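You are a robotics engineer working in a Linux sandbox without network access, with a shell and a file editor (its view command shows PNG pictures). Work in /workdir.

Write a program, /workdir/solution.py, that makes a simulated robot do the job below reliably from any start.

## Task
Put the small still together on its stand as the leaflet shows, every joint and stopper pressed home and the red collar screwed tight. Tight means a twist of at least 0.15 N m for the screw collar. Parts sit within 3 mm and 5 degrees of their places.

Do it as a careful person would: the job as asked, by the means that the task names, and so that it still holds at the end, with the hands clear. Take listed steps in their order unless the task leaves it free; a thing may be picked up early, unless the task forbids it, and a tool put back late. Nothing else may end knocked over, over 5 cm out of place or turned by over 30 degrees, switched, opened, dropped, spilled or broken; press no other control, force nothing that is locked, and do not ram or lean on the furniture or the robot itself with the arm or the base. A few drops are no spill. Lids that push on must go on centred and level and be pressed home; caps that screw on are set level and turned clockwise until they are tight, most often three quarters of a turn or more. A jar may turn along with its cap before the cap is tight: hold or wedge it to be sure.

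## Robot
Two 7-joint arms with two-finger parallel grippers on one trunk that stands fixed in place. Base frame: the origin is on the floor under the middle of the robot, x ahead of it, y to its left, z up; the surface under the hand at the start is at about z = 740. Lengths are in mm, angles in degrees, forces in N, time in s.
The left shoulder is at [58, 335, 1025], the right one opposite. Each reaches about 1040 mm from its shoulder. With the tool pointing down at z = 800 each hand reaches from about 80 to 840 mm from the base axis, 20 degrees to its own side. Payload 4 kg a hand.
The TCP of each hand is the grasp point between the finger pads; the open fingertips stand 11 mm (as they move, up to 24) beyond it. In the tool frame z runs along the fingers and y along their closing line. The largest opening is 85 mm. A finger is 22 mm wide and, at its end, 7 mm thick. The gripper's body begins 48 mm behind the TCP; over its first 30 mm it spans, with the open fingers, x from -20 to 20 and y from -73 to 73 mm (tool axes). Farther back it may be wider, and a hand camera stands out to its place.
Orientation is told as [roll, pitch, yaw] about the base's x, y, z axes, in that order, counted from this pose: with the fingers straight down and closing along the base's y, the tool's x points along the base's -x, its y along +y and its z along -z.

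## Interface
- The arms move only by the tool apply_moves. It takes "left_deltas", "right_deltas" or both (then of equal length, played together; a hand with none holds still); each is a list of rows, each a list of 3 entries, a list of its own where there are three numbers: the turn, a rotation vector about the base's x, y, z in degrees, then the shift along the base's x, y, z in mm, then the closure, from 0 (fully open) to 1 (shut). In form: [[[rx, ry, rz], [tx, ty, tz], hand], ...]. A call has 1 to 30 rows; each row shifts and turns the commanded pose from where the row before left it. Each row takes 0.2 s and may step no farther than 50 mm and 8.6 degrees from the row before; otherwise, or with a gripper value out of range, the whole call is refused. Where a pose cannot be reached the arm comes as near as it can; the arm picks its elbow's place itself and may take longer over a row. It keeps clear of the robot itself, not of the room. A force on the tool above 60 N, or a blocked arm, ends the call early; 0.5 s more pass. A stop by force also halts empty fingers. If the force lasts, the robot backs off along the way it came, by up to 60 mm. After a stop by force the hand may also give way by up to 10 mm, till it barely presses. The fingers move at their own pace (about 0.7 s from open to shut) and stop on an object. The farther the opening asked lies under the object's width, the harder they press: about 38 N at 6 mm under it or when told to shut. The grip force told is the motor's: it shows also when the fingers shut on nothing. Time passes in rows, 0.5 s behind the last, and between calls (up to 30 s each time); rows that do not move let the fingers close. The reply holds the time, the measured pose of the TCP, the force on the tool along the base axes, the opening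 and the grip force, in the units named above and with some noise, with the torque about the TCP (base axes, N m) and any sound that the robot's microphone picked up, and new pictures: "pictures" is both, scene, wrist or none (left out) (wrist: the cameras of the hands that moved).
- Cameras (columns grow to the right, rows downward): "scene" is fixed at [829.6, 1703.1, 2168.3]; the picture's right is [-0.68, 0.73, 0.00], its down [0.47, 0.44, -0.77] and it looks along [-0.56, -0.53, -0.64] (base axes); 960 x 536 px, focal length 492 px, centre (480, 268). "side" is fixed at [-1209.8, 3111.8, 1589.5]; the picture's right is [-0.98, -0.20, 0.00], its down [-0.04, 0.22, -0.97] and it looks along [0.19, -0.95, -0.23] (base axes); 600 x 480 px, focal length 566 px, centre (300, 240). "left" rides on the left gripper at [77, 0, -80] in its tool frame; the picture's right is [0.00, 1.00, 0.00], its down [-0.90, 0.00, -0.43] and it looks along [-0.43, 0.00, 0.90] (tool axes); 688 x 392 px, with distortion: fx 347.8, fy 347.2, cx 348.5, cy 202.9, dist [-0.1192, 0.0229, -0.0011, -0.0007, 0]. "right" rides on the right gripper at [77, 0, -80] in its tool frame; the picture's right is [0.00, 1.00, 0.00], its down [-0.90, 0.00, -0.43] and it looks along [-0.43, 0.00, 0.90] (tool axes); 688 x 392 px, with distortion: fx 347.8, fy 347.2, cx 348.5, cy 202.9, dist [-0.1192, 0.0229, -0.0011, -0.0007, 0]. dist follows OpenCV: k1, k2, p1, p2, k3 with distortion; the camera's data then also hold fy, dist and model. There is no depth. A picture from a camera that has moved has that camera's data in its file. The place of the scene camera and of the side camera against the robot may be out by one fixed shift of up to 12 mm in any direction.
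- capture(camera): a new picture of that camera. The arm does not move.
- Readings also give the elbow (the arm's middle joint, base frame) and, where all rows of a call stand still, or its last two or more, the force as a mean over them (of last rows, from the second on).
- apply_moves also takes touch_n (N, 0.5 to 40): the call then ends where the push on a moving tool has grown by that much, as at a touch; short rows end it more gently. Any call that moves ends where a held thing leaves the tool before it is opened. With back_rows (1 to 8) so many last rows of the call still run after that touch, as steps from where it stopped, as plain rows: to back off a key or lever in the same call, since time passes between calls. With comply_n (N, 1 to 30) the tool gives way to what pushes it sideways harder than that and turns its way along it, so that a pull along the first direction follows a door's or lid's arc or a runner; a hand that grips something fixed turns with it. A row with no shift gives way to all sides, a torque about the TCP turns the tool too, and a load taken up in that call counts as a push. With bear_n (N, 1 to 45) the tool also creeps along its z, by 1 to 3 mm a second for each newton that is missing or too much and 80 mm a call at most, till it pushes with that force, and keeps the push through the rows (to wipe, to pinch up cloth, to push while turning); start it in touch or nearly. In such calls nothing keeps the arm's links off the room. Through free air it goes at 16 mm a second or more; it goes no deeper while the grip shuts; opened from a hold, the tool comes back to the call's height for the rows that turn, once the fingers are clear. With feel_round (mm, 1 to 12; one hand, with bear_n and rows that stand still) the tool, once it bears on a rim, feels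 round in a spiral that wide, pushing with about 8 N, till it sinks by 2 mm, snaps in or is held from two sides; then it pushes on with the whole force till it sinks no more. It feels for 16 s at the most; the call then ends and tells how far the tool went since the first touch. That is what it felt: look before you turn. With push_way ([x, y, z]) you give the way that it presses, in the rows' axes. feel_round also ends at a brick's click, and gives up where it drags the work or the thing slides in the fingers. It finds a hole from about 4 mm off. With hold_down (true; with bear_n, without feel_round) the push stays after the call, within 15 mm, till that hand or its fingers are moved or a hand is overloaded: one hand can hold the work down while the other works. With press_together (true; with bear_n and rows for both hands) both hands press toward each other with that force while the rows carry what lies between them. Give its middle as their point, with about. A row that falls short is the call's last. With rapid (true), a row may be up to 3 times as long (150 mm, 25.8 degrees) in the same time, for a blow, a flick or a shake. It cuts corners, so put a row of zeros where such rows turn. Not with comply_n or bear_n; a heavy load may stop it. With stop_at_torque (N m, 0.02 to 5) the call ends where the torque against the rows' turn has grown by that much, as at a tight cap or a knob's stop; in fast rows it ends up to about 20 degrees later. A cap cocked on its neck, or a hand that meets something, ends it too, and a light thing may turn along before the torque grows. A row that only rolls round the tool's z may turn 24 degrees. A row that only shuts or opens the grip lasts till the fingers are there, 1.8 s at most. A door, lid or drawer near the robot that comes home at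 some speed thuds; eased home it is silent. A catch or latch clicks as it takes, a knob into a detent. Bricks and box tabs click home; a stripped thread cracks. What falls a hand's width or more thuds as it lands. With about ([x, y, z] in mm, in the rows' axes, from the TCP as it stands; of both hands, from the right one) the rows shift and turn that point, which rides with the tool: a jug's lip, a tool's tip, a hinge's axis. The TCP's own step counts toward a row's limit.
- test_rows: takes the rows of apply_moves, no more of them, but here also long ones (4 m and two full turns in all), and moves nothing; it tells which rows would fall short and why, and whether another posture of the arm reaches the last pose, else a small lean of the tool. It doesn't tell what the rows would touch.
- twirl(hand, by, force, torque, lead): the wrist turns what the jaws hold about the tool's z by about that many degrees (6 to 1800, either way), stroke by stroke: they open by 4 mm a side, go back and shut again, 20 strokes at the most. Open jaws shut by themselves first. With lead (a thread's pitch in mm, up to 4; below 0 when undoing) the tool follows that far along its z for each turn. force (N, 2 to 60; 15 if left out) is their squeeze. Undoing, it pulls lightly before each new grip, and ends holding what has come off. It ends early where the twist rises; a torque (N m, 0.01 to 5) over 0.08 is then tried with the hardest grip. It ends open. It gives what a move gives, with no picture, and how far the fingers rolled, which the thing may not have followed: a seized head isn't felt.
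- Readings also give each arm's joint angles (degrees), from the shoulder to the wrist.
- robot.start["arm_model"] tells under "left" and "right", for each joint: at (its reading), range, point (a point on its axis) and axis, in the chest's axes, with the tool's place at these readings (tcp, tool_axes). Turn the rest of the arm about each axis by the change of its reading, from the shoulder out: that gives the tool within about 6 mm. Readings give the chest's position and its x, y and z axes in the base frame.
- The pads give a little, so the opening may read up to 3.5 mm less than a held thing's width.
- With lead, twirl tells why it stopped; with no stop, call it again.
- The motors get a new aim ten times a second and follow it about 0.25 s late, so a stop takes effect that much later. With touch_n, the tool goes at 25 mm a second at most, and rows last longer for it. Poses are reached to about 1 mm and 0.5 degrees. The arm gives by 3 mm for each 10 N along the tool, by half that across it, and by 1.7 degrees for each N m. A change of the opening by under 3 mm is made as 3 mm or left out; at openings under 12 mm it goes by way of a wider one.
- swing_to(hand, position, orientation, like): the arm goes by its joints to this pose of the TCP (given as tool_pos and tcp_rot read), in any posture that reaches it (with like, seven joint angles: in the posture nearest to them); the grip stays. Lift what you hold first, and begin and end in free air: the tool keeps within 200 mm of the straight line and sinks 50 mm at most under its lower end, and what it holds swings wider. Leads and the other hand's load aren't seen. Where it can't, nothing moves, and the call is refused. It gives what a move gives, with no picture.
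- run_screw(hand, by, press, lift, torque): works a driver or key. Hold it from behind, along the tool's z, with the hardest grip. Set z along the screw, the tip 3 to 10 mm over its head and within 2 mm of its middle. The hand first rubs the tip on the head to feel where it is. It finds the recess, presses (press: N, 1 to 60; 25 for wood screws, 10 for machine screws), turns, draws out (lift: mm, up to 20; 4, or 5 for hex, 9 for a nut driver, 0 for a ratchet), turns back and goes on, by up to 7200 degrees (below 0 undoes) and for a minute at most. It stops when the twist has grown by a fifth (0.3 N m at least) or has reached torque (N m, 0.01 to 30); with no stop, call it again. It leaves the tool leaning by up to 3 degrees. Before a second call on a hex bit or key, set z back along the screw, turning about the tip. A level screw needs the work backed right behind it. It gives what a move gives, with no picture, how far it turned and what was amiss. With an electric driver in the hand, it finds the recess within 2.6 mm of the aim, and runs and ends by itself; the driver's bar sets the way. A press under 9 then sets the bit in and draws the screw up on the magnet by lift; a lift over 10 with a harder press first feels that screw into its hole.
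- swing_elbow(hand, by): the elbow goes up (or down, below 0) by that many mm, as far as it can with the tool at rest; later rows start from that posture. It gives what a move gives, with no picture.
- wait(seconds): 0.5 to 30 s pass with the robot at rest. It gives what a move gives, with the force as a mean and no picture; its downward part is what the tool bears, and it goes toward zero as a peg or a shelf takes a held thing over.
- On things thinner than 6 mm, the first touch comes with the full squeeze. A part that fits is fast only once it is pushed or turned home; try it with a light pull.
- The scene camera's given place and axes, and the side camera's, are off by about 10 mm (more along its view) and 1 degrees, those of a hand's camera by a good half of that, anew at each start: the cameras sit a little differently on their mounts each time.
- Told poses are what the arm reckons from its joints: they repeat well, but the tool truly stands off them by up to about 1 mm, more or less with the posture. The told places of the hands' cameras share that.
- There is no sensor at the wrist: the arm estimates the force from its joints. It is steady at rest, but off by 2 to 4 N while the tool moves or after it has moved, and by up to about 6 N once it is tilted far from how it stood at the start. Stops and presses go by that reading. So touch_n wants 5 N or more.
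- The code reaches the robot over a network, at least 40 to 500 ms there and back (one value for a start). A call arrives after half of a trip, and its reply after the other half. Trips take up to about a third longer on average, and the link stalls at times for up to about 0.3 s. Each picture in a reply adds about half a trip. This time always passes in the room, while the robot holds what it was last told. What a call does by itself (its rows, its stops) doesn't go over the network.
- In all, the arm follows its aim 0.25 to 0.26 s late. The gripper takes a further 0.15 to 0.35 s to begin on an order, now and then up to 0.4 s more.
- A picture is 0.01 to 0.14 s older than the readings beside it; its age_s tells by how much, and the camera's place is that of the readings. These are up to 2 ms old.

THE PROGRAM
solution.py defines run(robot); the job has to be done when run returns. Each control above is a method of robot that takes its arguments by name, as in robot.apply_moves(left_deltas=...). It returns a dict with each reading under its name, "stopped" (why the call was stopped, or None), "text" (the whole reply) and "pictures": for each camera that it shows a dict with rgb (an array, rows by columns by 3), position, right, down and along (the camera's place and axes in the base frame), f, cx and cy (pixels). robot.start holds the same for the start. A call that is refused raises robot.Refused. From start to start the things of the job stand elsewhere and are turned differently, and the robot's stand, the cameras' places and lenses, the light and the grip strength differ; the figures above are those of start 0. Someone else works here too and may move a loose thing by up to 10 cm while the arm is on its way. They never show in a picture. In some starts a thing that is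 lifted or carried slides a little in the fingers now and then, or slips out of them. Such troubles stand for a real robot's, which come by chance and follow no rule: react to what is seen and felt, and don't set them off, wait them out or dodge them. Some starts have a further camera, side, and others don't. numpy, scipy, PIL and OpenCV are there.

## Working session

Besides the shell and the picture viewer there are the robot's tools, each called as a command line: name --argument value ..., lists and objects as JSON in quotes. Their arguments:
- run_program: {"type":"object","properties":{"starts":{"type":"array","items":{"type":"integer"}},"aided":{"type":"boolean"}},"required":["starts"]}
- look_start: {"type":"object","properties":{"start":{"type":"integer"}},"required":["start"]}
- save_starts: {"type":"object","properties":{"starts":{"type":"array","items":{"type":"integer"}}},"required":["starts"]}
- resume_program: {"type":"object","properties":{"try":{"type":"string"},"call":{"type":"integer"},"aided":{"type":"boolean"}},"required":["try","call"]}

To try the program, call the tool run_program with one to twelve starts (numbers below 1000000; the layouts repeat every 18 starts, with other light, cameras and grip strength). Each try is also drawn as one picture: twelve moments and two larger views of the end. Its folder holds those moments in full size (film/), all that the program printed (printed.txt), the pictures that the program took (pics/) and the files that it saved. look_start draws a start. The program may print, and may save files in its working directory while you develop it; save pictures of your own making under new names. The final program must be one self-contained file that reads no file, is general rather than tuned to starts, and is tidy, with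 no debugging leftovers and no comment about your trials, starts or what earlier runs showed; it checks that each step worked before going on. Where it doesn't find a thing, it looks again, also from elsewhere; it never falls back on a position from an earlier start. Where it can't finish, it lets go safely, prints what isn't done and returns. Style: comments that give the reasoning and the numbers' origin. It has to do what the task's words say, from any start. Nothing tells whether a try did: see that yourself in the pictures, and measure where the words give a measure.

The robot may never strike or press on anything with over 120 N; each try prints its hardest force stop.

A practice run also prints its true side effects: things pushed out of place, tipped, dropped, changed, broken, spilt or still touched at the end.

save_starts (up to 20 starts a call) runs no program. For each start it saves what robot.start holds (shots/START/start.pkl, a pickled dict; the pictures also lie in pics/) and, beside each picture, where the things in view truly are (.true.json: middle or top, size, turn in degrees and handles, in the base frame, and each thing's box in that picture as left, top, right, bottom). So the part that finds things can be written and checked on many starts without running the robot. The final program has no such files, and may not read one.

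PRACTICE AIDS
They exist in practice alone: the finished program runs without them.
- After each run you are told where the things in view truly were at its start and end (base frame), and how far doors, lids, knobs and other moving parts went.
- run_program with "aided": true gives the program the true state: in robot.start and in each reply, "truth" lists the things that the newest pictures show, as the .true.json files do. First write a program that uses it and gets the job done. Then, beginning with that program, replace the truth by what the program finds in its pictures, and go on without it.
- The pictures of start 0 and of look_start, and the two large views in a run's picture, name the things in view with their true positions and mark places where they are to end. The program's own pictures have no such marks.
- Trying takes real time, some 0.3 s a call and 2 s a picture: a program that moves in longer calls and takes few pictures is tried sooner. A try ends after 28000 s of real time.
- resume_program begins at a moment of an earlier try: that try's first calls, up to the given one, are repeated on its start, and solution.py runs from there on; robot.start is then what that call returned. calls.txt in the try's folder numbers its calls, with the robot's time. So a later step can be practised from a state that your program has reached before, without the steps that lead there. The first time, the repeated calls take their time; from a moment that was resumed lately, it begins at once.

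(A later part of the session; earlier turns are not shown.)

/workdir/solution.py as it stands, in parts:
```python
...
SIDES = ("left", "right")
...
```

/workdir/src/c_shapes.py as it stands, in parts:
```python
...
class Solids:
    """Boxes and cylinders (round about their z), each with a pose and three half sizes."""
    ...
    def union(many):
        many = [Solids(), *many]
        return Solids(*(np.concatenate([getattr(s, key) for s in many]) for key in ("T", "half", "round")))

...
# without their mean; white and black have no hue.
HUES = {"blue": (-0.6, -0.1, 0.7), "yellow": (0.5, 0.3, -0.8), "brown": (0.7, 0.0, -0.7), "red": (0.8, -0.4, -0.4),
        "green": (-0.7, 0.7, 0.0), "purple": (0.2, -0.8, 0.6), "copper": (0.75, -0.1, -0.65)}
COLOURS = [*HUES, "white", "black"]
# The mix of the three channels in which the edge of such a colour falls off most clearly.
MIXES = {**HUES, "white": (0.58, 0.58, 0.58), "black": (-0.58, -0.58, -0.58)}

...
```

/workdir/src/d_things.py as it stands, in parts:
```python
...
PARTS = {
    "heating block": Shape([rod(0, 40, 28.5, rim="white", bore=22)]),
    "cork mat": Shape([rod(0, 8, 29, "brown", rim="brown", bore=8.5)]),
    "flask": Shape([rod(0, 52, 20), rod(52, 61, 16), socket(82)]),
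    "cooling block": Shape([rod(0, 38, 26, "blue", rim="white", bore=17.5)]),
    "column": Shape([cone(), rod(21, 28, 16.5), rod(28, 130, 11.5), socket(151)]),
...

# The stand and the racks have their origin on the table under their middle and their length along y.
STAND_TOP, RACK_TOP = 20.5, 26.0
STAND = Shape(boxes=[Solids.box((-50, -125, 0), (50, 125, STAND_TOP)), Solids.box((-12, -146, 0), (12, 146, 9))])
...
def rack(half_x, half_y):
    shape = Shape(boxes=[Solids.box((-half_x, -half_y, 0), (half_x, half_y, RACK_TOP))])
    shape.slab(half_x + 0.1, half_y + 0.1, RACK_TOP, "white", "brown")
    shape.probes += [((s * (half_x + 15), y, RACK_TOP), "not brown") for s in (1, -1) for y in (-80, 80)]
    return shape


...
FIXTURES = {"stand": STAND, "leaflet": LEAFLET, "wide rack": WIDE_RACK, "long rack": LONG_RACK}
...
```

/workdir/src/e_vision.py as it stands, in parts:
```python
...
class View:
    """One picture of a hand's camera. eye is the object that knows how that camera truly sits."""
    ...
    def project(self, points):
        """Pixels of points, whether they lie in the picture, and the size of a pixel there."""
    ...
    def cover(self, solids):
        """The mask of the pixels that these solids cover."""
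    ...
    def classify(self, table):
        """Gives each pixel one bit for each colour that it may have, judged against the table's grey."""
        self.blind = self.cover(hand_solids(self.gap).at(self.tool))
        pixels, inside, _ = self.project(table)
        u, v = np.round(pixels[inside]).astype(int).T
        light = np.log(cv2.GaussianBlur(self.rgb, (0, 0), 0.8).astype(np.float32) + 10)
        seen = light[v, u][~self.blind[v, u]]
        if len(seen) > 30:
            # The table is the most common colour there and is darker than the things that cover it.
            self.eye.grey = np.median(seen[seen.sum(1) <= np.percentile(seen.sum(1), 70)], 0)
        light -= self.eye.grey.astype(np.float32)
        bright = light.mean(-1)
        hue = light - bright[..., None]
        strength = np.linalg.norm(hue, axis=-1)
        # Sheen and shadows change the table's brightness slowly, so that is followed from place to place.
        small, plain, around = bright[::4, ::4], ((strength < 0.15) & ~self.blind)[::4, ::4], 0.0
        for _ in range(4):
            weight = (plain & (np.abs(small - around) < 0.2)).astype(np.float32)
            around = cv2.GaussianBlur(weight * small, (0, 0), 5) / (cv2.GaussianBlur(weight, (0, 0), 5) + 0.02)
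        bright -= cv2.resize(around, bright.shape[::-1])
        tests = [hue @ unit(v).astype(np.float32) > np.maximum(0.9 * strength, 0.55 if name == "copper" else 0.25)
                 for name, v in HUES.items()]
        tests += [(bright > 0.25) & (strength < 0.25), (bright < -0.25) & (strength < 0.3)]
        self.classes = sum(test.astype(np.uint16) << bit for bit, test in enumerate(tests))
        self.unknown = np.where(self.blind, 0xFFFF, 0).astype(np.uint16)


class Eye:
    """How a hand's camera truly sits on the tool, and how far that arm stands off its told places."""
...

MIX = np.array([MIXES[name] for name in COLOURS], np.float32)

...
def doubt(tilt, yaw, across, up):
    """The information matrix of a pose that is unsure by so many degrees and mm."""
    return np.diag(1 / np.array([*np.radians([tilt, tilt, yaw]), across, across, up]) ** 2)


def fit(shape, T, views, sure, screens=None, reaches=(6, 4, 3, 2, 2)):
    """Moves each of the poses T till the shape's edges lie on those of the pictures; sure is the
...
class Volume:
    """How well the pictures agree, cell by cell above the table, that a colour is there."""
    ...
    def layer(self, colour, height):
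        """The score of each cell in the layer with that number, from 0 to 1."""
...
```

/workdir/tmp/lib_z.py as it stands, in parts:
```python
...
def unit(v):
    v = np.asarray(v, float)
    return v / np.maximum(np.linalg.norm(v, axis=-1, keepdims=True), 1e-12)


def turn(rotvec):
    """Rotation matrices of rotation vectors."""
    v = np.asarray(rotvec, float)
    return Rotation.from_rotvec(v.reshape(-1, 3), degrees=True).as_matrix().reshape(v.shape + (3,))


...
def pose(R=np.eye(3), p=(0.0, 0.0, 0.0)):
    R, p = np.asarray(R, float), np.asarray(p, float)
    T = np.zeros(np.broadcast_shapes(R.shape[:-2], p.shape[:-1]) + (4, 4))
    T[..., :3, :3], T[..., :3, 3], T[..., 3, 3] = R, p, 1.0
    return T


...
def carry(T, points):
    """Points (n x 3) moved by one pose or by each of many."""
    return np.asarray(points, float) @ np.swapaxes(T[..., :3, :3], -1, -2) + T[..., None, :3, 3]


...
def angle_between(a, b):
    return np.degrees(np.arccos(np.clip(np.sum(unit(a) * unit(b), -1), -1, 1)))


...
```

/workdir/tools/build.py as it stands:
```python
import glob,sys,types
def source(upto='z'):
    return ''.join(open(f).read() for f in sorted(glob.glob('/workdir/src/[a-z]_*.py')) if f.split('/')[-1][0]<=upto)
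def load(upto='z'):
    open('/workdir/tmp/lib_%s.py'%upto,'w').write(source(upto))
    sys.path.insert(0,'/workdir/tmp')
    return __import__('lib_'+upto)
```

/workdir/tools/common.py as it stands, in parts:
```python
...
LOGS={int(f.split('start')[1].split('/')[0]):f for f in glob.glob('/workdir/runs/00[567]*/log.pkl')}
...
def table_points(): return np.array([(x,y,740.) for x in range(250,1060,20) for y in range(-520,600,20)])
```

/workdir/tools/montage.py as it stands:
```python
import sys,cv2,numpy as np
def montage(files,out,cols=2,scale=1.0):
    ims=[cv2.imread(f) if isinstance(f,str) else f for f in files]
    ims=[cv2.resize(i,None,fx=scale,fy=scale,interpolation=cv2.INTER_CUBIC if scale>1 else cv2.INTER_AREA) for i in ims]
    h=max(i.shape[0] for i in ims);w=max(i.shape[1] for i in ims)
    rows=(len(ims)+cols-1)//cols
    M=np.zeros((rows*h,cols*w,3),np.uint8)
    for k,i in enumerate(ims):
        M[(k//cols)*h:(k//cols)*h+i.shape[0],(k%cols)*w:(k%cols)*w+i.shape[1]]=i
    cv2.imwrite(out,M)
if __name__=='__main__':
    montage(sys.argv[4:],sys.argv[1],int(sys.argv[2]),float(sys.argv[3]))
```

```bash
cd /workdir && grep -l '"tin"' shots/*/pics/*.true.json; grep -ho '{"name": "tin"[^}]*}' shots/*/pics/*.true.json | head -2; python - <<'E'
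s=open('src/e_vision.py').read()
s+='''

def resting(shape, R, floor):
    """The pose in which a shape, so turned, touches a level floor."""
    return pose(R, (0, 0, floor - (shape.hull @ R.T)[:, 2].min()))


def usual_rests(name, table):
    """The ways in which a part stands or lies by itself, on the table or in its rack."""
    shape = PARTS[name]
    turns = [np.eye(3)]
    if name in BRANCHED:
        turns += [turn([90, 0, 0]), turn([-90, 0, 0]), turn([0, BRANCHED[name], 0])]
    elif name not in SQUAT:
        turns.append(turn([0, LYING_TILT.get(name, 90), 0]))
    rests = [resting(shape, R, table) for R in turns]
    return rests + ([pose(p=(0, 0, table + IN_RACK[name]))] if name in IN_RACK else [])


def odd_rests(name, table):
    """All other ways, in steps that the edge fit can bridge: leaning, or up on something."""
    rolls = np.arange(0, 360, 30.0) if name in BRANCHED else [0.0]
    return [resting(PARTS[name], turn([0, tilt, 0]) @ turn([0, 0, roll]), table + up)
            for tilt in np.arange(0, 181, 15.0) for roll in (rolls if 0 < tilt < 180 else [0.0]) for up in (0, 8, 16, 24)]


def colour_match(shape, T, views):
    """For each pose, the share of its probes that show their colour in the views."""
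    points = carry(T, [p for p, _ in shape.probes])
    bits = np.array([COLOURS.index(c.replace("not ", "")) for _, c in shape.probes])
    wanted = np.array([not c.startswith("not ") for _, c in shape.probes])
    yes, known = np.zeros((2, len(T)))
    for view in views:
        pixels, inside, _ = view.project(points)
        u, v = np.moveaxis(np.round(pixels * inside[..., None]).astype(int), -1, 0)
        inside &= ~view.blind[v, u]
        yes += (inside & ((view.classes[v, u] >> bits & 1) == wanted)).sum(1)
        known += inside.sum(1)
    return yes / (known + 1)


def search(shape, volume, rests, sure, screens, yaws=np.arange(0, 360, 5.0), count=12):
    """Poses of a shape in the volume's views with a score from 0 to 1 each, the best first."""
    guesses = volume.guesses(shape, rests, yaws, count)
    if not guesses:
        return []
    T, agree, seen = fit(shape, np.array([g[0] for g in guesses]), volume.views, sure, screens)
    score = agree / (seen + 10) * np.sqrt(colour_match(shape, T, volume.views))
    return [(score[i], T[i]) for i in np.argsort(-score)]
'''
open('src/e_vision.py','w').write(s)
s=open('src/d_things.py').read()
s=s.replace('''
# The stand and the racks have''','''SQUAT = ("heating block", "cork mat", "cooling block")  # too wide to lie on their sides
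BRANCHED = {"adaptor": 29.0, "bridge": 3.0}  # with the lean at which they stand on both of their ends
LYING_TILT = {"column": 92.0, "stopper": 72.0}  # from upright; these two are thicker at one end
IN_RACK = {"gauze": 4.0, "thermometer": 4.0, "bush": 26.0, "collar": 26.0}  # their lower ends above the table

# The stand and the racks have''')
open('src/d_things.py','w').write(s)
E
cat >> tools/common.py <<'E'
TRUE={"heating block":"heating block","cork mat":"cork mat","flask":"boiling flask","cooling block":"cooling block","column":"fractionating column","receiver":"graduated receiver","gauze":"copper gauze roll","adaptor":"vent adaptor","sleeve":"lagging sleeve","condenser":"coil condenser","drying tube":"drying tube","bridge":"still bridge","plug":"vent plug","bush":"sealing bush","stopper":"joint stopper","collar":"screw collar","thermometer":"stem thermometer"}
def truth_of(s):
    import json
    T={}
    for f in glob.glob(f'/workdir/shots/{s}/pics/*.true.json'):
        for t in json.load(open(f))['things']: T[t['name']]=t
    if s in LOGS: T.update(pickle.load(open(LOGS[s],'rb'))[1])
    return T
def load_run(s):
    log,TR=pickle.load(open(LOGS[s],'rb'));eyes={k:Eye() for k in SIDES};E,P=pickle.load(open('/workdir/tmp/fix.pkl','rb'))[s]
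    for k,(m,sh) in zip(SIDES,E): eyes[k].mount,eyes[k].shift=m,sh+[0,0,0.7]
    V=[View(e['pic'],eyes[e['side']],e['gap']) for e in log]
    for v,e in zip(V,log): v.tag=e['tag']
    return V,truth_of(s)
E
cat > tmp/k.py <<'E'
import sys;sys.path.insert(0,'tools')
from common import *
res={};OUT={}
for s in sorted(LOGS):
    V,TR=load_run(s);S=[v for v in V if v.tag=='survey'];t0=time.time()
    for v in S: v.classify(table_points())
    vol=Volume(S,(240,-700),(1040,700));F={}
    for n,sh in FIXTURES.items():
        r=search(sh,vol,[pose(p=(0,0,740+4.5*(n=='leaflet')))],doubt(0.02,5,10,3),None,np.arange(-16,17,2.),6)
        sc,F[n]=r[0];res.setdefault(n,[]).append('%.2f'%sc)
        for v in S: v.unknown[v.cover(sh.solids.at(F[n]))]|=np.uint16({'stand':1<<COLOURS.index('white')|1<<COLOURS.index('black'),'leaflet':0xffff}.get(n,1<<COLOURS.index('brown')))
        vol=Volume(S,(240,-700),(1040,700))
    scr=Solids.union([FIXTURES[n].solids.at(F[n]) for n in F]);scr.half=scr.half-1.5
    OUT[s]=dict(F)
    for n,sh in PARTS.items():
        r=search(sh,vol,usual_rests(n,740),doubt(3,10,10,1.5),scr)
        t=TR.get(TRUE[n])
        if t is None or not r: res.setdefault(n,[]).append('   --%.2f--    '%(r[0][0] if r else 0)); OUT[s][n]=r[0][1] if r else None; continue
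        d=[np.linalg.norm(carry(T,[sh.middle])[0]-t['centre']) for _,T in r]
        good=[sc for (sc,_),x in zip(r,d) if x<12];bad=[sc for (sc,_),x in zip(r,d) if x>=12]
        res.setdefault(n,[]).append('%.2f/%.2f%s%4.1f'%(max(good+[0]),max(bad+[0]),' ' if d[0]<12 else '!',min(d[0],99)))
        OUT[s][n]=r[int(np.argmax(np.array(d)<12))][1] if good else None
    print(s,'%.1f'%(time.time()-t0),end='; ')
print()
for n,v in res.items(): print('%-6s'%n[:6],'|'.join(x.replace('0.','.') for x in v))
pickle.dump(OUT,open('tmp/poses.pkl','wb'))
E
python tmp/k.py
```

```text
0 7.0; 1 9.1; 2 7.6; 3 7.7; 4 8.6; 5 7.6; 6 8.6; 7 9.0; 8 7.2; 9 7.0; 10 7.2; 11 6.4; 12 6.7; 13 6.7; 
stand  .88|.88|.86|.90|.90|.86|.91|.86|.88|.87|.89|.89|.88|.80
leafle .69|.77|.82|.78|.80|.82|.85|.84|.83|.83|.80|.81|.79|.78
wide r .89|.89|.92|.90|.89|.93|.94|.92|.85|.93|.88|.91|.93|.84
long r .94|.89|.92|.91|.94|.90|.90|.92|.94|.91|.61|.89|.93|.78
heatin .00/.00!99.0|.00/.04!99.0|.00/.01!99.0|.00/.00!99.0|.00/.04!99.0|.00/.00!99.0|.00/.03!99.0|.00/.03!99.0|.00/.00!99.0|.00/.00!99.0|.00/.00!99.0|.00/.00!99.0|.00/.00!99.0|.00/.00!99.0
cork m .59/.08  1.3|.49/.11  2.2|.50/.14  1.1|.45/.00  1.5|.59/.17  .8|.51/.16  1.8|.58/.11  1.4|.57/.00  1.6|.52/.17  1.0|.54/.12  .3|.55/.00  .6|.56/.00  1.3|.44/.17  1.5|.57/.06  2.7
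flask  .00/.00!99.0|.00/.07!99.0|.00/.01!99.0|.00/.00!99.0|.00/.14!99.0|.00/.02!99.0|.00/.09!99.0|.00/.07!99.0|.00/.24!99.0|.00/.22!99.0|.00/.00!99.0|.00/.00!99.0|.00/.01!99.0|.00/.00!99.0
coolin .76/.04  1.0|.79/.00  2.2|.72/.05  .5|.77/.01  1.4|.82/.00  .4|.78/.00  1.1|.77/.00  1.5|.78/.00  1.6|.78/.06  1.5|.77/.06  .7|.00/.02!99.0|.80/.03  1.1|.78/.04  1.0|.00/.05!99.0
column .00/.00!99.0|.00/.11!99.0|.00/.00!99.0|.00/.00!99.0|.00/.07!99.0|.00/.04!99.0|.00/.04!99.0|.00/.10!99.0|.00/.00!99.0|.00/.00!99.0|.00/.00!99.0|.00/.00!99.0|.00/.00!99.0|.00/.00!99.0
receiv .00/.01!99.0|.00/.11!99.0|.00/.01!99.0|.00/.00!99.0|.00/.15!99.0|.00/.02!99.0|.00/.09!99.0|.00/.04!99.0|.00/.24!99.0|.00/.22!99.0|.00/.00!99.0|.00/.00!99.0|.00/.00!99.0|.00/.11!99.0
gauze  .00/.19!99.0|.00/.18!99.0|.00/.22!99.0|.00/.14!99.0|.00/.25!99.0|.00/.21!99.0|.00/.26!99.0|.00/.15!99.0|.00/.26!99.0|.00/.20!99.0|.00/.11!99.0|.00/.18!99.0|.00/.21!99.0|.00/.27!99.0
adapto .00/.00!99.0|.00/.04!99.0|.00/.00!99.0|.00/.00!99.0|.00/.08!99.0|.00/.01!99.0|.00/.05!99.0|.00/.04!99.0|.00/.00!99.0|.00/.00!99.0|.00/.00!99.0|.00/.00!99.0|.00/.00!99.0|.00/.00!99.0
sleeve .00/.13!99.0|.00/.08!99.0|.00/.12!99.0|.00/.10!99.0|.00/.15!99.0|.00/.09!99.0|.00/.04!99.0|.00/.06!99.0|.00/.12!99.0|.00/.24!99.0|.00/.12!99.0|.00/.06!99.0|.00/.24!99.0|.00/.11!99.0
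conden .00/.00!99.0|.00/.11!99.0|.00/.00!99.0|.00/.00!99.0|.00/.06!99.0|.00/.02!99.0|.00/.10!99.0|.00/.06!99.0|.00/.00!99.0|.00/.00!99.0|.00/.00!99.0|.00/.00!99.0|.00/.00!99.0|.00/.00!99.0
drying .56/.22  1.5|.62/.20  1.3|.55/.13  1.9|.54/.04  1.1|.64/.09  .7|.62/.17  2.3|.63/.14  1.2|.63/.24  1.8|.61/.00  1.7|.57/.12  1.2|.63/.24  .3|.61/.10  1.2|.61/.00  1.0|.63/.16  2.5
bridge .00/.00!99.0|.00/.07!99.0|.00/.00!99.0|.00/.00!99.0|.00/.09!99.0|.00/.03!99.0|.00/.08!99.0|.00/.03!99.0|.00/.00!99.0|.00/.00!99.0|.00/.00!99.0|.00/.00!99.0|.00/.00!99.0|.00/.00!99.0
plug   .69/.00  1.5|.70/.00  1.9|.60/.00  1.5|.75/.00  1.1|.77/.00  .9|.76/.00  1.9|.68/.00  1.4|.68/.00  1.3|.47/.11  3.5|.69/.00  .6|.79/.00  .8|.73/.00  1.5|.75/.00  .8|.71/.00  2.0
bush   .00/.28!99.0|.00/.10!99.0|.00/.27!99.0|.00/.00!99.0|.00/.27!99.0|.00/.21!99.0|.00/.25!99.0|.00/.23!99.0|.00/.25!99.0|.00/.22!99.0|.00/.24!99.0|.00/.23!99.0|.00/.24!99.0|.00/.22!99.0
stoppe    --.75--    |.75/.00  1.6|.61/.20  1.1|.67/.19  1.1|.79/.00  .3|.73/.00  1.2|.78/.00  1.5|.66/.22  2.1|.73/.00  1.1|.76/.00  1.0|.77/.00  .8|.70/.00  1.2|.75/.00  .6|.69/.00  2.9
collar .79/.07  1.8|.80/.00  1.1|.77/.00  1.2|.83/.00  1.0|.85/.09  .8|.78/.09  1.1|.81/.00  1.4|.76/.00  2.1|.79/.00  1.6|.77/.11  1.2|.78/.00  .4|.81/.19  .7|.77/.00  .6|.81/.00  2.5
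thermo .00/.13!99.0|.00/.12!99.0|.00/.19!99.0|.00/.14!99.0|.00/.15!99.0|.00/.18!99.0|.00/.06!99.0|.00/.11!99.0|.00/.17!99.0|.00/.10!99.0|.00/.09!99.0|.00/.13!99.0|.00/.14!99.0|.00/.27!99.0
```

```bash
cd /workdir && python - <<'E'
s=open('src/e_vision.py').read()
s=s.replace("tests += [(bright > 0.25) & (strength < 0.25), (bright < -0.25) & (strength < 0.3)]","tests += [(bright > 0.25) & (strength < 0.25), (bright < -0.25) & (strength < 0.3), strength < 0.12]")
s=s.replace("MIX = np.array([MIXES[name] for name in COLOURS], np.float32)","MIX = np.array(list(MIXES.values()), np.float32)")
open('src/e_vision.py','w').write(s)
s=open('src/c_shapes.py').read()
s=s.replace('COLOURS = [*HUES, "white", "black"]','COLOURS = [*HUES, "white", "black", "grey"]')
open('src/c_shapes.py','w').write(s)
E
cat > tmp/k2.py <<'E'
import sys;sys.path.insert(0,'tools')
from common import *
H={}
for s in sorted(LOGS):
    V,TR=load_run(s);S=[v for v in V if v.tag=='survey']
    for v in S: v.classify(table_points())
    vol=Volume(S,(300,-800),(1000,800))
    prof=np.percentile(vol.layer('grey',185),60,axis=0);y=vol.grid[0,:,1]
    print(s,y[(prof<0.5)&(y<-400)].max(),y[(prof<0.5)&(y>400)].min(),prof[(y>-520)&(y<560)].min().round(2),end=' | ')
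    for n,pts in {'sleeve':[(18,0,32.5),(-18,0,32.5),(0,18,32.5),(0,0,0)],'cooling block':[(22,0,19),(-22,0,19),(0,22,19)],'cork mat':[(20,0,4),(0,20,4)],'gauze':[(0,0,44),(0,0,20),(0,0,0)],'drying tube':[(0,0,0)],'plug':[(0,0,0)],'stopper':[(0,0,0)],'collar':[(9,0,10),(-9,0,10)],'thermometer':[(0,0,0),(0,0,30),(0,0,45)]}.items():
        if TRUE[n] not in TR: continue
        for k,p in enumerate(pts):
          for v in S:
            uv,ins,_=v.project(np.array(TR[TRUE[n]]['centre'])+p)
            if ins and not v.blind[int(uv[1]),int(uv[0])]:
                v.classify(table_points()) if 0 else None
                l=np.log(v.rgb[int(round(uv[1])),int(round(uv[0]))]+10.)-v.eye.grey;H.setdefault(n+(str(k) if n in('gauze','thermometer') else ''),[]).append(l)
print()
for n,l in H.items():
    l=np.array(l);h=l-l.mean(1,keepdims=True);m=unit(np.median(unit(h),0));print(n,m,'str',np.percentile(np.linalg.norm(h,axis=1),[10,50,90]),'ang',np.percentile(angle_between(h,m),[50,90]),'bright',np.percentile(l.mean(1),[10,50,90]))
E
python tmp/k2.py
```

```text
0 -600.0 616.0 0.91 | 1 -556.0 664.0 0.91 | 2 -604.0 616.0 0.91 | 3 -708.0 512.0 0.03 | 4 -552.0 664.0 0.92 | 5 -556.0 664.0 0.91 | 6 -548.0 664.0 0.87 | 7 -552.0 664.0 0.91 | 8 -600.0 612.0 0.92 | 9 -648.0 564.0 0.91 | Traceback (most recent call last):
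  File "/workdir/tmp/k2.py", line 9, in <module>
    print(s,y[(prof<0.5)&(y<-400)].max(),y[(prof<0.5)&(y>400)].min(),prof[(y>-520)&(y<560)].min().round(2),end=' | ')
            ~~~~~~~~~~~~~~~~~~~~~~~~~~^^
    return umr_maximum(a, axis, None, out, keepdims, initial, where)
ValueError: zero-size array to reduction operation maximum which has no identity
```

```bash
cd /workdir && python - <<'E'
s=open('tmp/k2.py').read()
a=s.index("    vol=Volume");b=s.index("    for n,pts")
s=s[:a]+'''    vol=Volume(S,(150,-800),(1250,800));st=pickle.load(open('tmp/fix.pkl','rb'))[s][1][0][:3,3]
    x=vol.grid[:,0,0];y=vol.grid[0,:,1];prof=np.median(vol.layer('white',185)[:,np.abs(y-st[1])<500],axis=1);p2=np.median(vol.layer('grey',185)[:,np.abs(y-st[1]-450)<100],axis=1)
    print(s,round(x[(prof>0.5)&(x<400)].max(initial=0)-st[0]),round(x[(p2<0.6)&(x>900)].min(initial=2000)-st[0]),end=' | ')
'''+s[b:]
open('tmp/k2.py','w').write(s)
E
python tmp/k2.py
```

```text
0 -545 453 | 1 -595 447 | 2 -544 446 | 3 -545 449 | 4 -545 449 | 5 -595 451 | 6 -595 447 | 7 -595 439 | 8 -544 450 | 9 -595 439 | 10 -545 449 | 11 -594 444 | 12 -595 443 | 13 -544 446 | 
sleeve [ 0.52  0.28 -0.81] str [0.45 0.77 1.05] ang [1.08 5.98] bright [-0.41  0.4   0.5 ]
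cooling block [-0.68 -0.06  0.73] str [0.4  0.71 0.85] ang [3.42 7.51] bright [-0.07  0.14  0.46]
cork mat [ 0.66  0.08 -0.74] str [0.47 0.5  0.52] ang [0.49 1.31] bright [0.09 0.26 0.34]
gauze0 [ 0.66  0.08 -0.74] str [0.21 0.42 0.54] ang [2.8  7.83] bright [0.41 0.58 0.71]
gauze1 [ 0.71  0.   -0.71] str [0.41 0.95 1.07] ang [0.87 5.67] bright [-0.51 -0.36  0.61]
gauze2 [ 0.7   0.02 -0.72] str [0.81 1.05 1.13] ang [0.83 2.25] bright [-0.49 -0.39 -0.12]
drying tube [ 0.68  0.05 -0.73] str [0.3  0.58 0.69] ang [1.74 4.26] bright [0.2  0.35 0.66]
plug [-0.69  0.72 -0.03] str [0.56 0.66 0.77] ang [1.69 3.95] bright [-0.46 -0.22 -0.05]
collar [ 0.81 -0.35 -0.46] str [0.53 0.9  1.  ] ang [1.27 2.92] bright [-0.22 -0.04  0.24]
thermometer0 [ 0.62  0.15 -0.77] str [0.04 0.08 0.23] ang [ 8.18 19.75] bright [-0.8  -0.52  0.15]
thermometer1 [ 0.58  0.21 -0.79] str [0.15 0.19 0.26] ang [2.03 5.57] bright [0.02 0.37 0.65]
thermometer2 [ 0.56  0.24 -0.79] str [0.1  0.16 0.2 ] ang [2.25 7.91] bright [0.26 0.55 0.81]
stopper [ 0.23 -0.79  0.56] str [0.38 0.51 0.59] ang [0.8  2.51] bright [-0.19  0.06  0.3 ]
```

```bash
cd /workdir && python - <<'E'
s=open('src/c_shapes.py').read()
a=s.index('HUES = {');b=s.index('COLOURS = ')
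s=s[:a]+'''HUES = {"blue": (-0.68, -0.06, 0.73), "yellow": (0.52, 0.28, -0.81), "brown": (0.67, 0.06, -0.73),
        "red": (0.81, -0.35, -0.46), "green": (-0.69, 0.72, -0.03), "purple": (0.23, -0.79, 0.56),
        "copper": (0.71, 0.0, -0.71)}
'''+s[b:]
s=s.replace('COLOURS = [*HUES, "white", "black", "grey"]','COLOURS = [*HUES, "white", "black"]')
s=s.replace('MIXES = {**HUES, "white"','MIXES = {**HUES, "copper": (0.3, -0.2, -0.9), "brown": (0.9, 0.1, -0.7), "white"')
open('src/c_shapes.py','w').write(s)
s=open('src/e_vision.py').read()
s=s.replace('np.maximum(0.9 * strength, 0.55 if name == "copper" else 0.25)','np.maximum(0.97 * strength, 0.65 if name == "copper" else 0.25)').replace(", strength < 0.12]","]")
open('src/e_vision.py','w').write(s)
s=open('tmp/k.py').read()
s=s.replace("        vol=Volume(S,(240,-700),(1040,700))\n","        c=F['stand'][:2,3];vol=Volume(S,c-(320,605),c+(445,605))\n").replace("sc,F[n]=r[0]","sc,F[n]=[x for x in r if n!='long rack' or np.linalg.norm(x[1][:3,3]-F['wide rack'][:3,3])>150][0]")
open('tmp/k.py','w').write(s)
E
python tmp/k.py
```

```text
0 5.4; 1 6.0; 2 5.5; 3 5.4; 4 6.1; 5 5.2; 6 6.1; 7 5.9; 8 5.5; 9 5.1; 10 5.9; 11 5.0; 12 5.1; 13 6.1; 
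stand  .88|.88|.86|.90|.90|.86|.91|.86|.88|.87|.89|.89|.88|.80
leafle .58|.77|.82|.79|.80|.81|.85|.84|.83|.83|.80|.81|.79|.78
wide r .89|.89|.92|.90|.89|.93|.93|.92|.85|.93|.88|.91|.92|.84
long r .93|.89|.92|.91|.94|.90|.90|.92|.94|.91|.45|.89|.93|.78
heatin .83/.05  .3|.00/.04!99.0|.00/.03!99.0|.66/.07  1.1|.00/.04!99.0|.00/.03!99.0|.00/.04!99.0|.00/.02!99.0|.78/.05  1.3|.80/.10  .4|.71/.03  .6|.78/.00  1.0|.76/.02  .6|.70/.00  1.8
cork m .73/.00  1.5|.62/.00  1.6|.67/.00  .8|.70/.00  1.3|.77/.00  .5|.68/.00  1.2|.71/.10  1.3|.68/.00  1.3|.69/.00  1.0|.72/.17  .3|.77/.00  .7|.68/.00  .8|.54/.00  .8|.70/.00  2.8
flask  .00/.84!99.0|.00/.87!99.0|.00/.05!99.0|.00/.24!99.0|.00/.80!99.0|.00/.81!99.0|.00/.03!99.0|.00/.19!99.0|.00/.22!99.0|.00/.24!99.0|.00/.15!99.0|.00/.82!99.0|.00/.87!99.0|.00/.75!99.0
coolin .77/.00  1.1|.81/.00  2.2|.74/.00  .5|.78/.00  1.4|.84/.00  .4|.80/.00  1.0|.79/.00  1.4|.78/.00  1.7|.78/.00  1.5|.79/.00  .7|.78/.00  .7|.82/.00  1.1|.80/.00  1.0|.78/.00  3.9
column .00/.06!99.0|.69/.27  2.3|.77/.25  1.3|.00/.22!99.0|.72/.29  .7|.72/.31  1.0|.77/.31  .9|.72/.26  1.4|.76/.17  1.6|.00/.27!99.0|.00/.67!99.0|.00/.29!99.0|.00/.21!99.0|.76/.39  2.0
receiv .00/.87!99.0|.00/.87!99.0|.00/.05!99.0|.00/.22!99.0|.00/.81!99.0|.00/.83!99.0|.00/.86!99.0|.00/.17!99.0|.00/.25!99.0|.00/.23!99.0|.73/.15  2.0|.00/.22!99.0|.00/.88!99.0|.00/.78!99.0
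gauze     --.00--    |   --.00--    |   --.00--    |   --.00--    |   --.00--    |   --.00--    |   --.00--    |.28/.00  2.6|   --.00--    |   --.00--    |   --.00--    |   --.00--    |   --.00--    |   --.00--    
adapto .00/.01!99.0|.00/.09!99.0|.00/.08!99.0|.00/.22!99.0|.67/.12  1.8|.68/.07  2.5|.74/.09  1.7|.00/.07!99.0|.00/.09!99.0|.00/.24!99.0|.00/.18!99.0|.00/.23!99.0|.00/.27!99.0|.72/.11  1.4
sleeve .83/.19  .7|.81/.09  2.0|.82/.25  1.8|.77/.09  1.9|.82/.26  2.1|.80/.06  1.0|.83/.23  1.9|.80/.13  1.4|.82/.21  1.5|.84/.22  1.6|.74/.04  1.3|.83/.14  1.4|.81/.17  .9|.80/.08  2.4
conden .00/.13!99.0|.89/.24  7.7|.79/.20  6.9|.00/.22!99.0|.00/.28!99.0|.75/.14  8.7|.85/.36  7.3|.84/.20  6.1|.00/.21!99.0|.00/.20!99.0|.86/.47  7.7|.00/.26!99.0|.00/.18!99.0|.00/.36!99.0
drying .60/.34  1.2|.67/.19  1.3|.65/.13  1.8|.59/.18  .8|.66/.13  .3|.70/.19  2.3|.67/.16  1.0|.69/.28  1.8|.63/.15  1.5|.60/.13  1.1|.71/.17  .4|.66/.12  1.2|.66/.14  1.1|.67/.22  2.4
bridge .00/.09!99.0|.00/.23!99.0|.00/.34!76.4|.00/.21!99.0|.00/.29!87.8|.00/.03!99.0|.00/.30!99.0|.71/.19  1.8|.00/.13!99.0|.00/.21!99.0|.00/.25!99.0|.00/.21!99.0|.00/.24!99.0|.00/.15!99.0
plug   .68/.00  1.4|.67/.00  1.8|.60/.00  1.5|.76/.00  1.1|.77/.00  .9|.77/.00  2.0|.66/.00  1.4|.69/.00  1.4|.40/.11  4.2|.70/.00  .6|.79/.00  .7|.72/.00  1.5|.76/.00  .7|.71/.00  2.0
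bush   .00/.23!99.0|.00/.24!99.0|.00/.25!99.0|.00/.16!99.0|.00/.22!99.0|.00/.38!99.0|.00/.31!99.0|.00/.35!99.0|.00/.38!99.0|.00/.33!99.0|.00/.27!99.0|.00/.25!99.0|.00/.22!99.0|.00/.26!99.0
stoppe    --.73--    |.75/.00  1.6|.59/.00  1.1|.65/.26  1.2|.78/.00  .3|.71/.00  1.2|.77/.00  1.5|.65/.00  2.1|.72/.00  1.1|.74/.26  .9|.77/.00  .8|.68/.00  1.2|.73/.25  .6|.67/.00  2.9
collar .79/.11  1.9|.79/.00  1.1|.77/.00  1.1|.83/.00  1.0|.84/.15  .8|.78/.00  1.0|.81/.22  1.4|.73/.00  2.1|.79/.00  1.6|.77/.11  1.2|.78/.00  .4|.81/.17  .7|.78/.13  .6|.81/.00  2.5
thermo .00/.13!99.0|.00/.18!99.0|.00/.15!99.0|.00/.14!99.0|.00/.21!99.0|.00/.16!99.0|.00/.16!99.0|.00/.12!99.0|.00/.13!99.0|.00/.11!99.0|.00/.11!99.0|.00/.12!99.0|.00/.14!99.0|.00/.21!99.0
```

```bash
cd /workdir && cat > tmp/k2.py <<'E'
import sys;sys.path.insert(0,'tools')
from common import *
P=pickle.load(open('tmp/poses.pkl','rb'));ims=[]
for s in (2,9):
    V,TR=load_run(s);S=[v for v in V if v.tag=='survey'];F=P[s]
    for v in S: v.classify(table_points())
    for n,sh in FIXTURES.items():
        for v in S: v.unknown[v.cover(sh.solids.at(F[n]))]|=np.uint16({'stand':1<<COLOURS.index('white')|1<<COLOURS.index('black'),'leaflet':0xffff}.get(n,1<<COLOURS.index('brown')))
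    c=F['stand'][:2,3];vol=Volume(S,c-(320,605),c+(445,605))
    for h in (188,195,204):
        ims.append(cv2.cvtColor((vol.layer('white',h)[::-1,::-1]*250).astype(np.uint8),cv2.COLOR_GRAY2BGR))
montage(ims,'tmp/m1.png',3,2)
E
python tmp/k2.py
```

```text
(no output)
```

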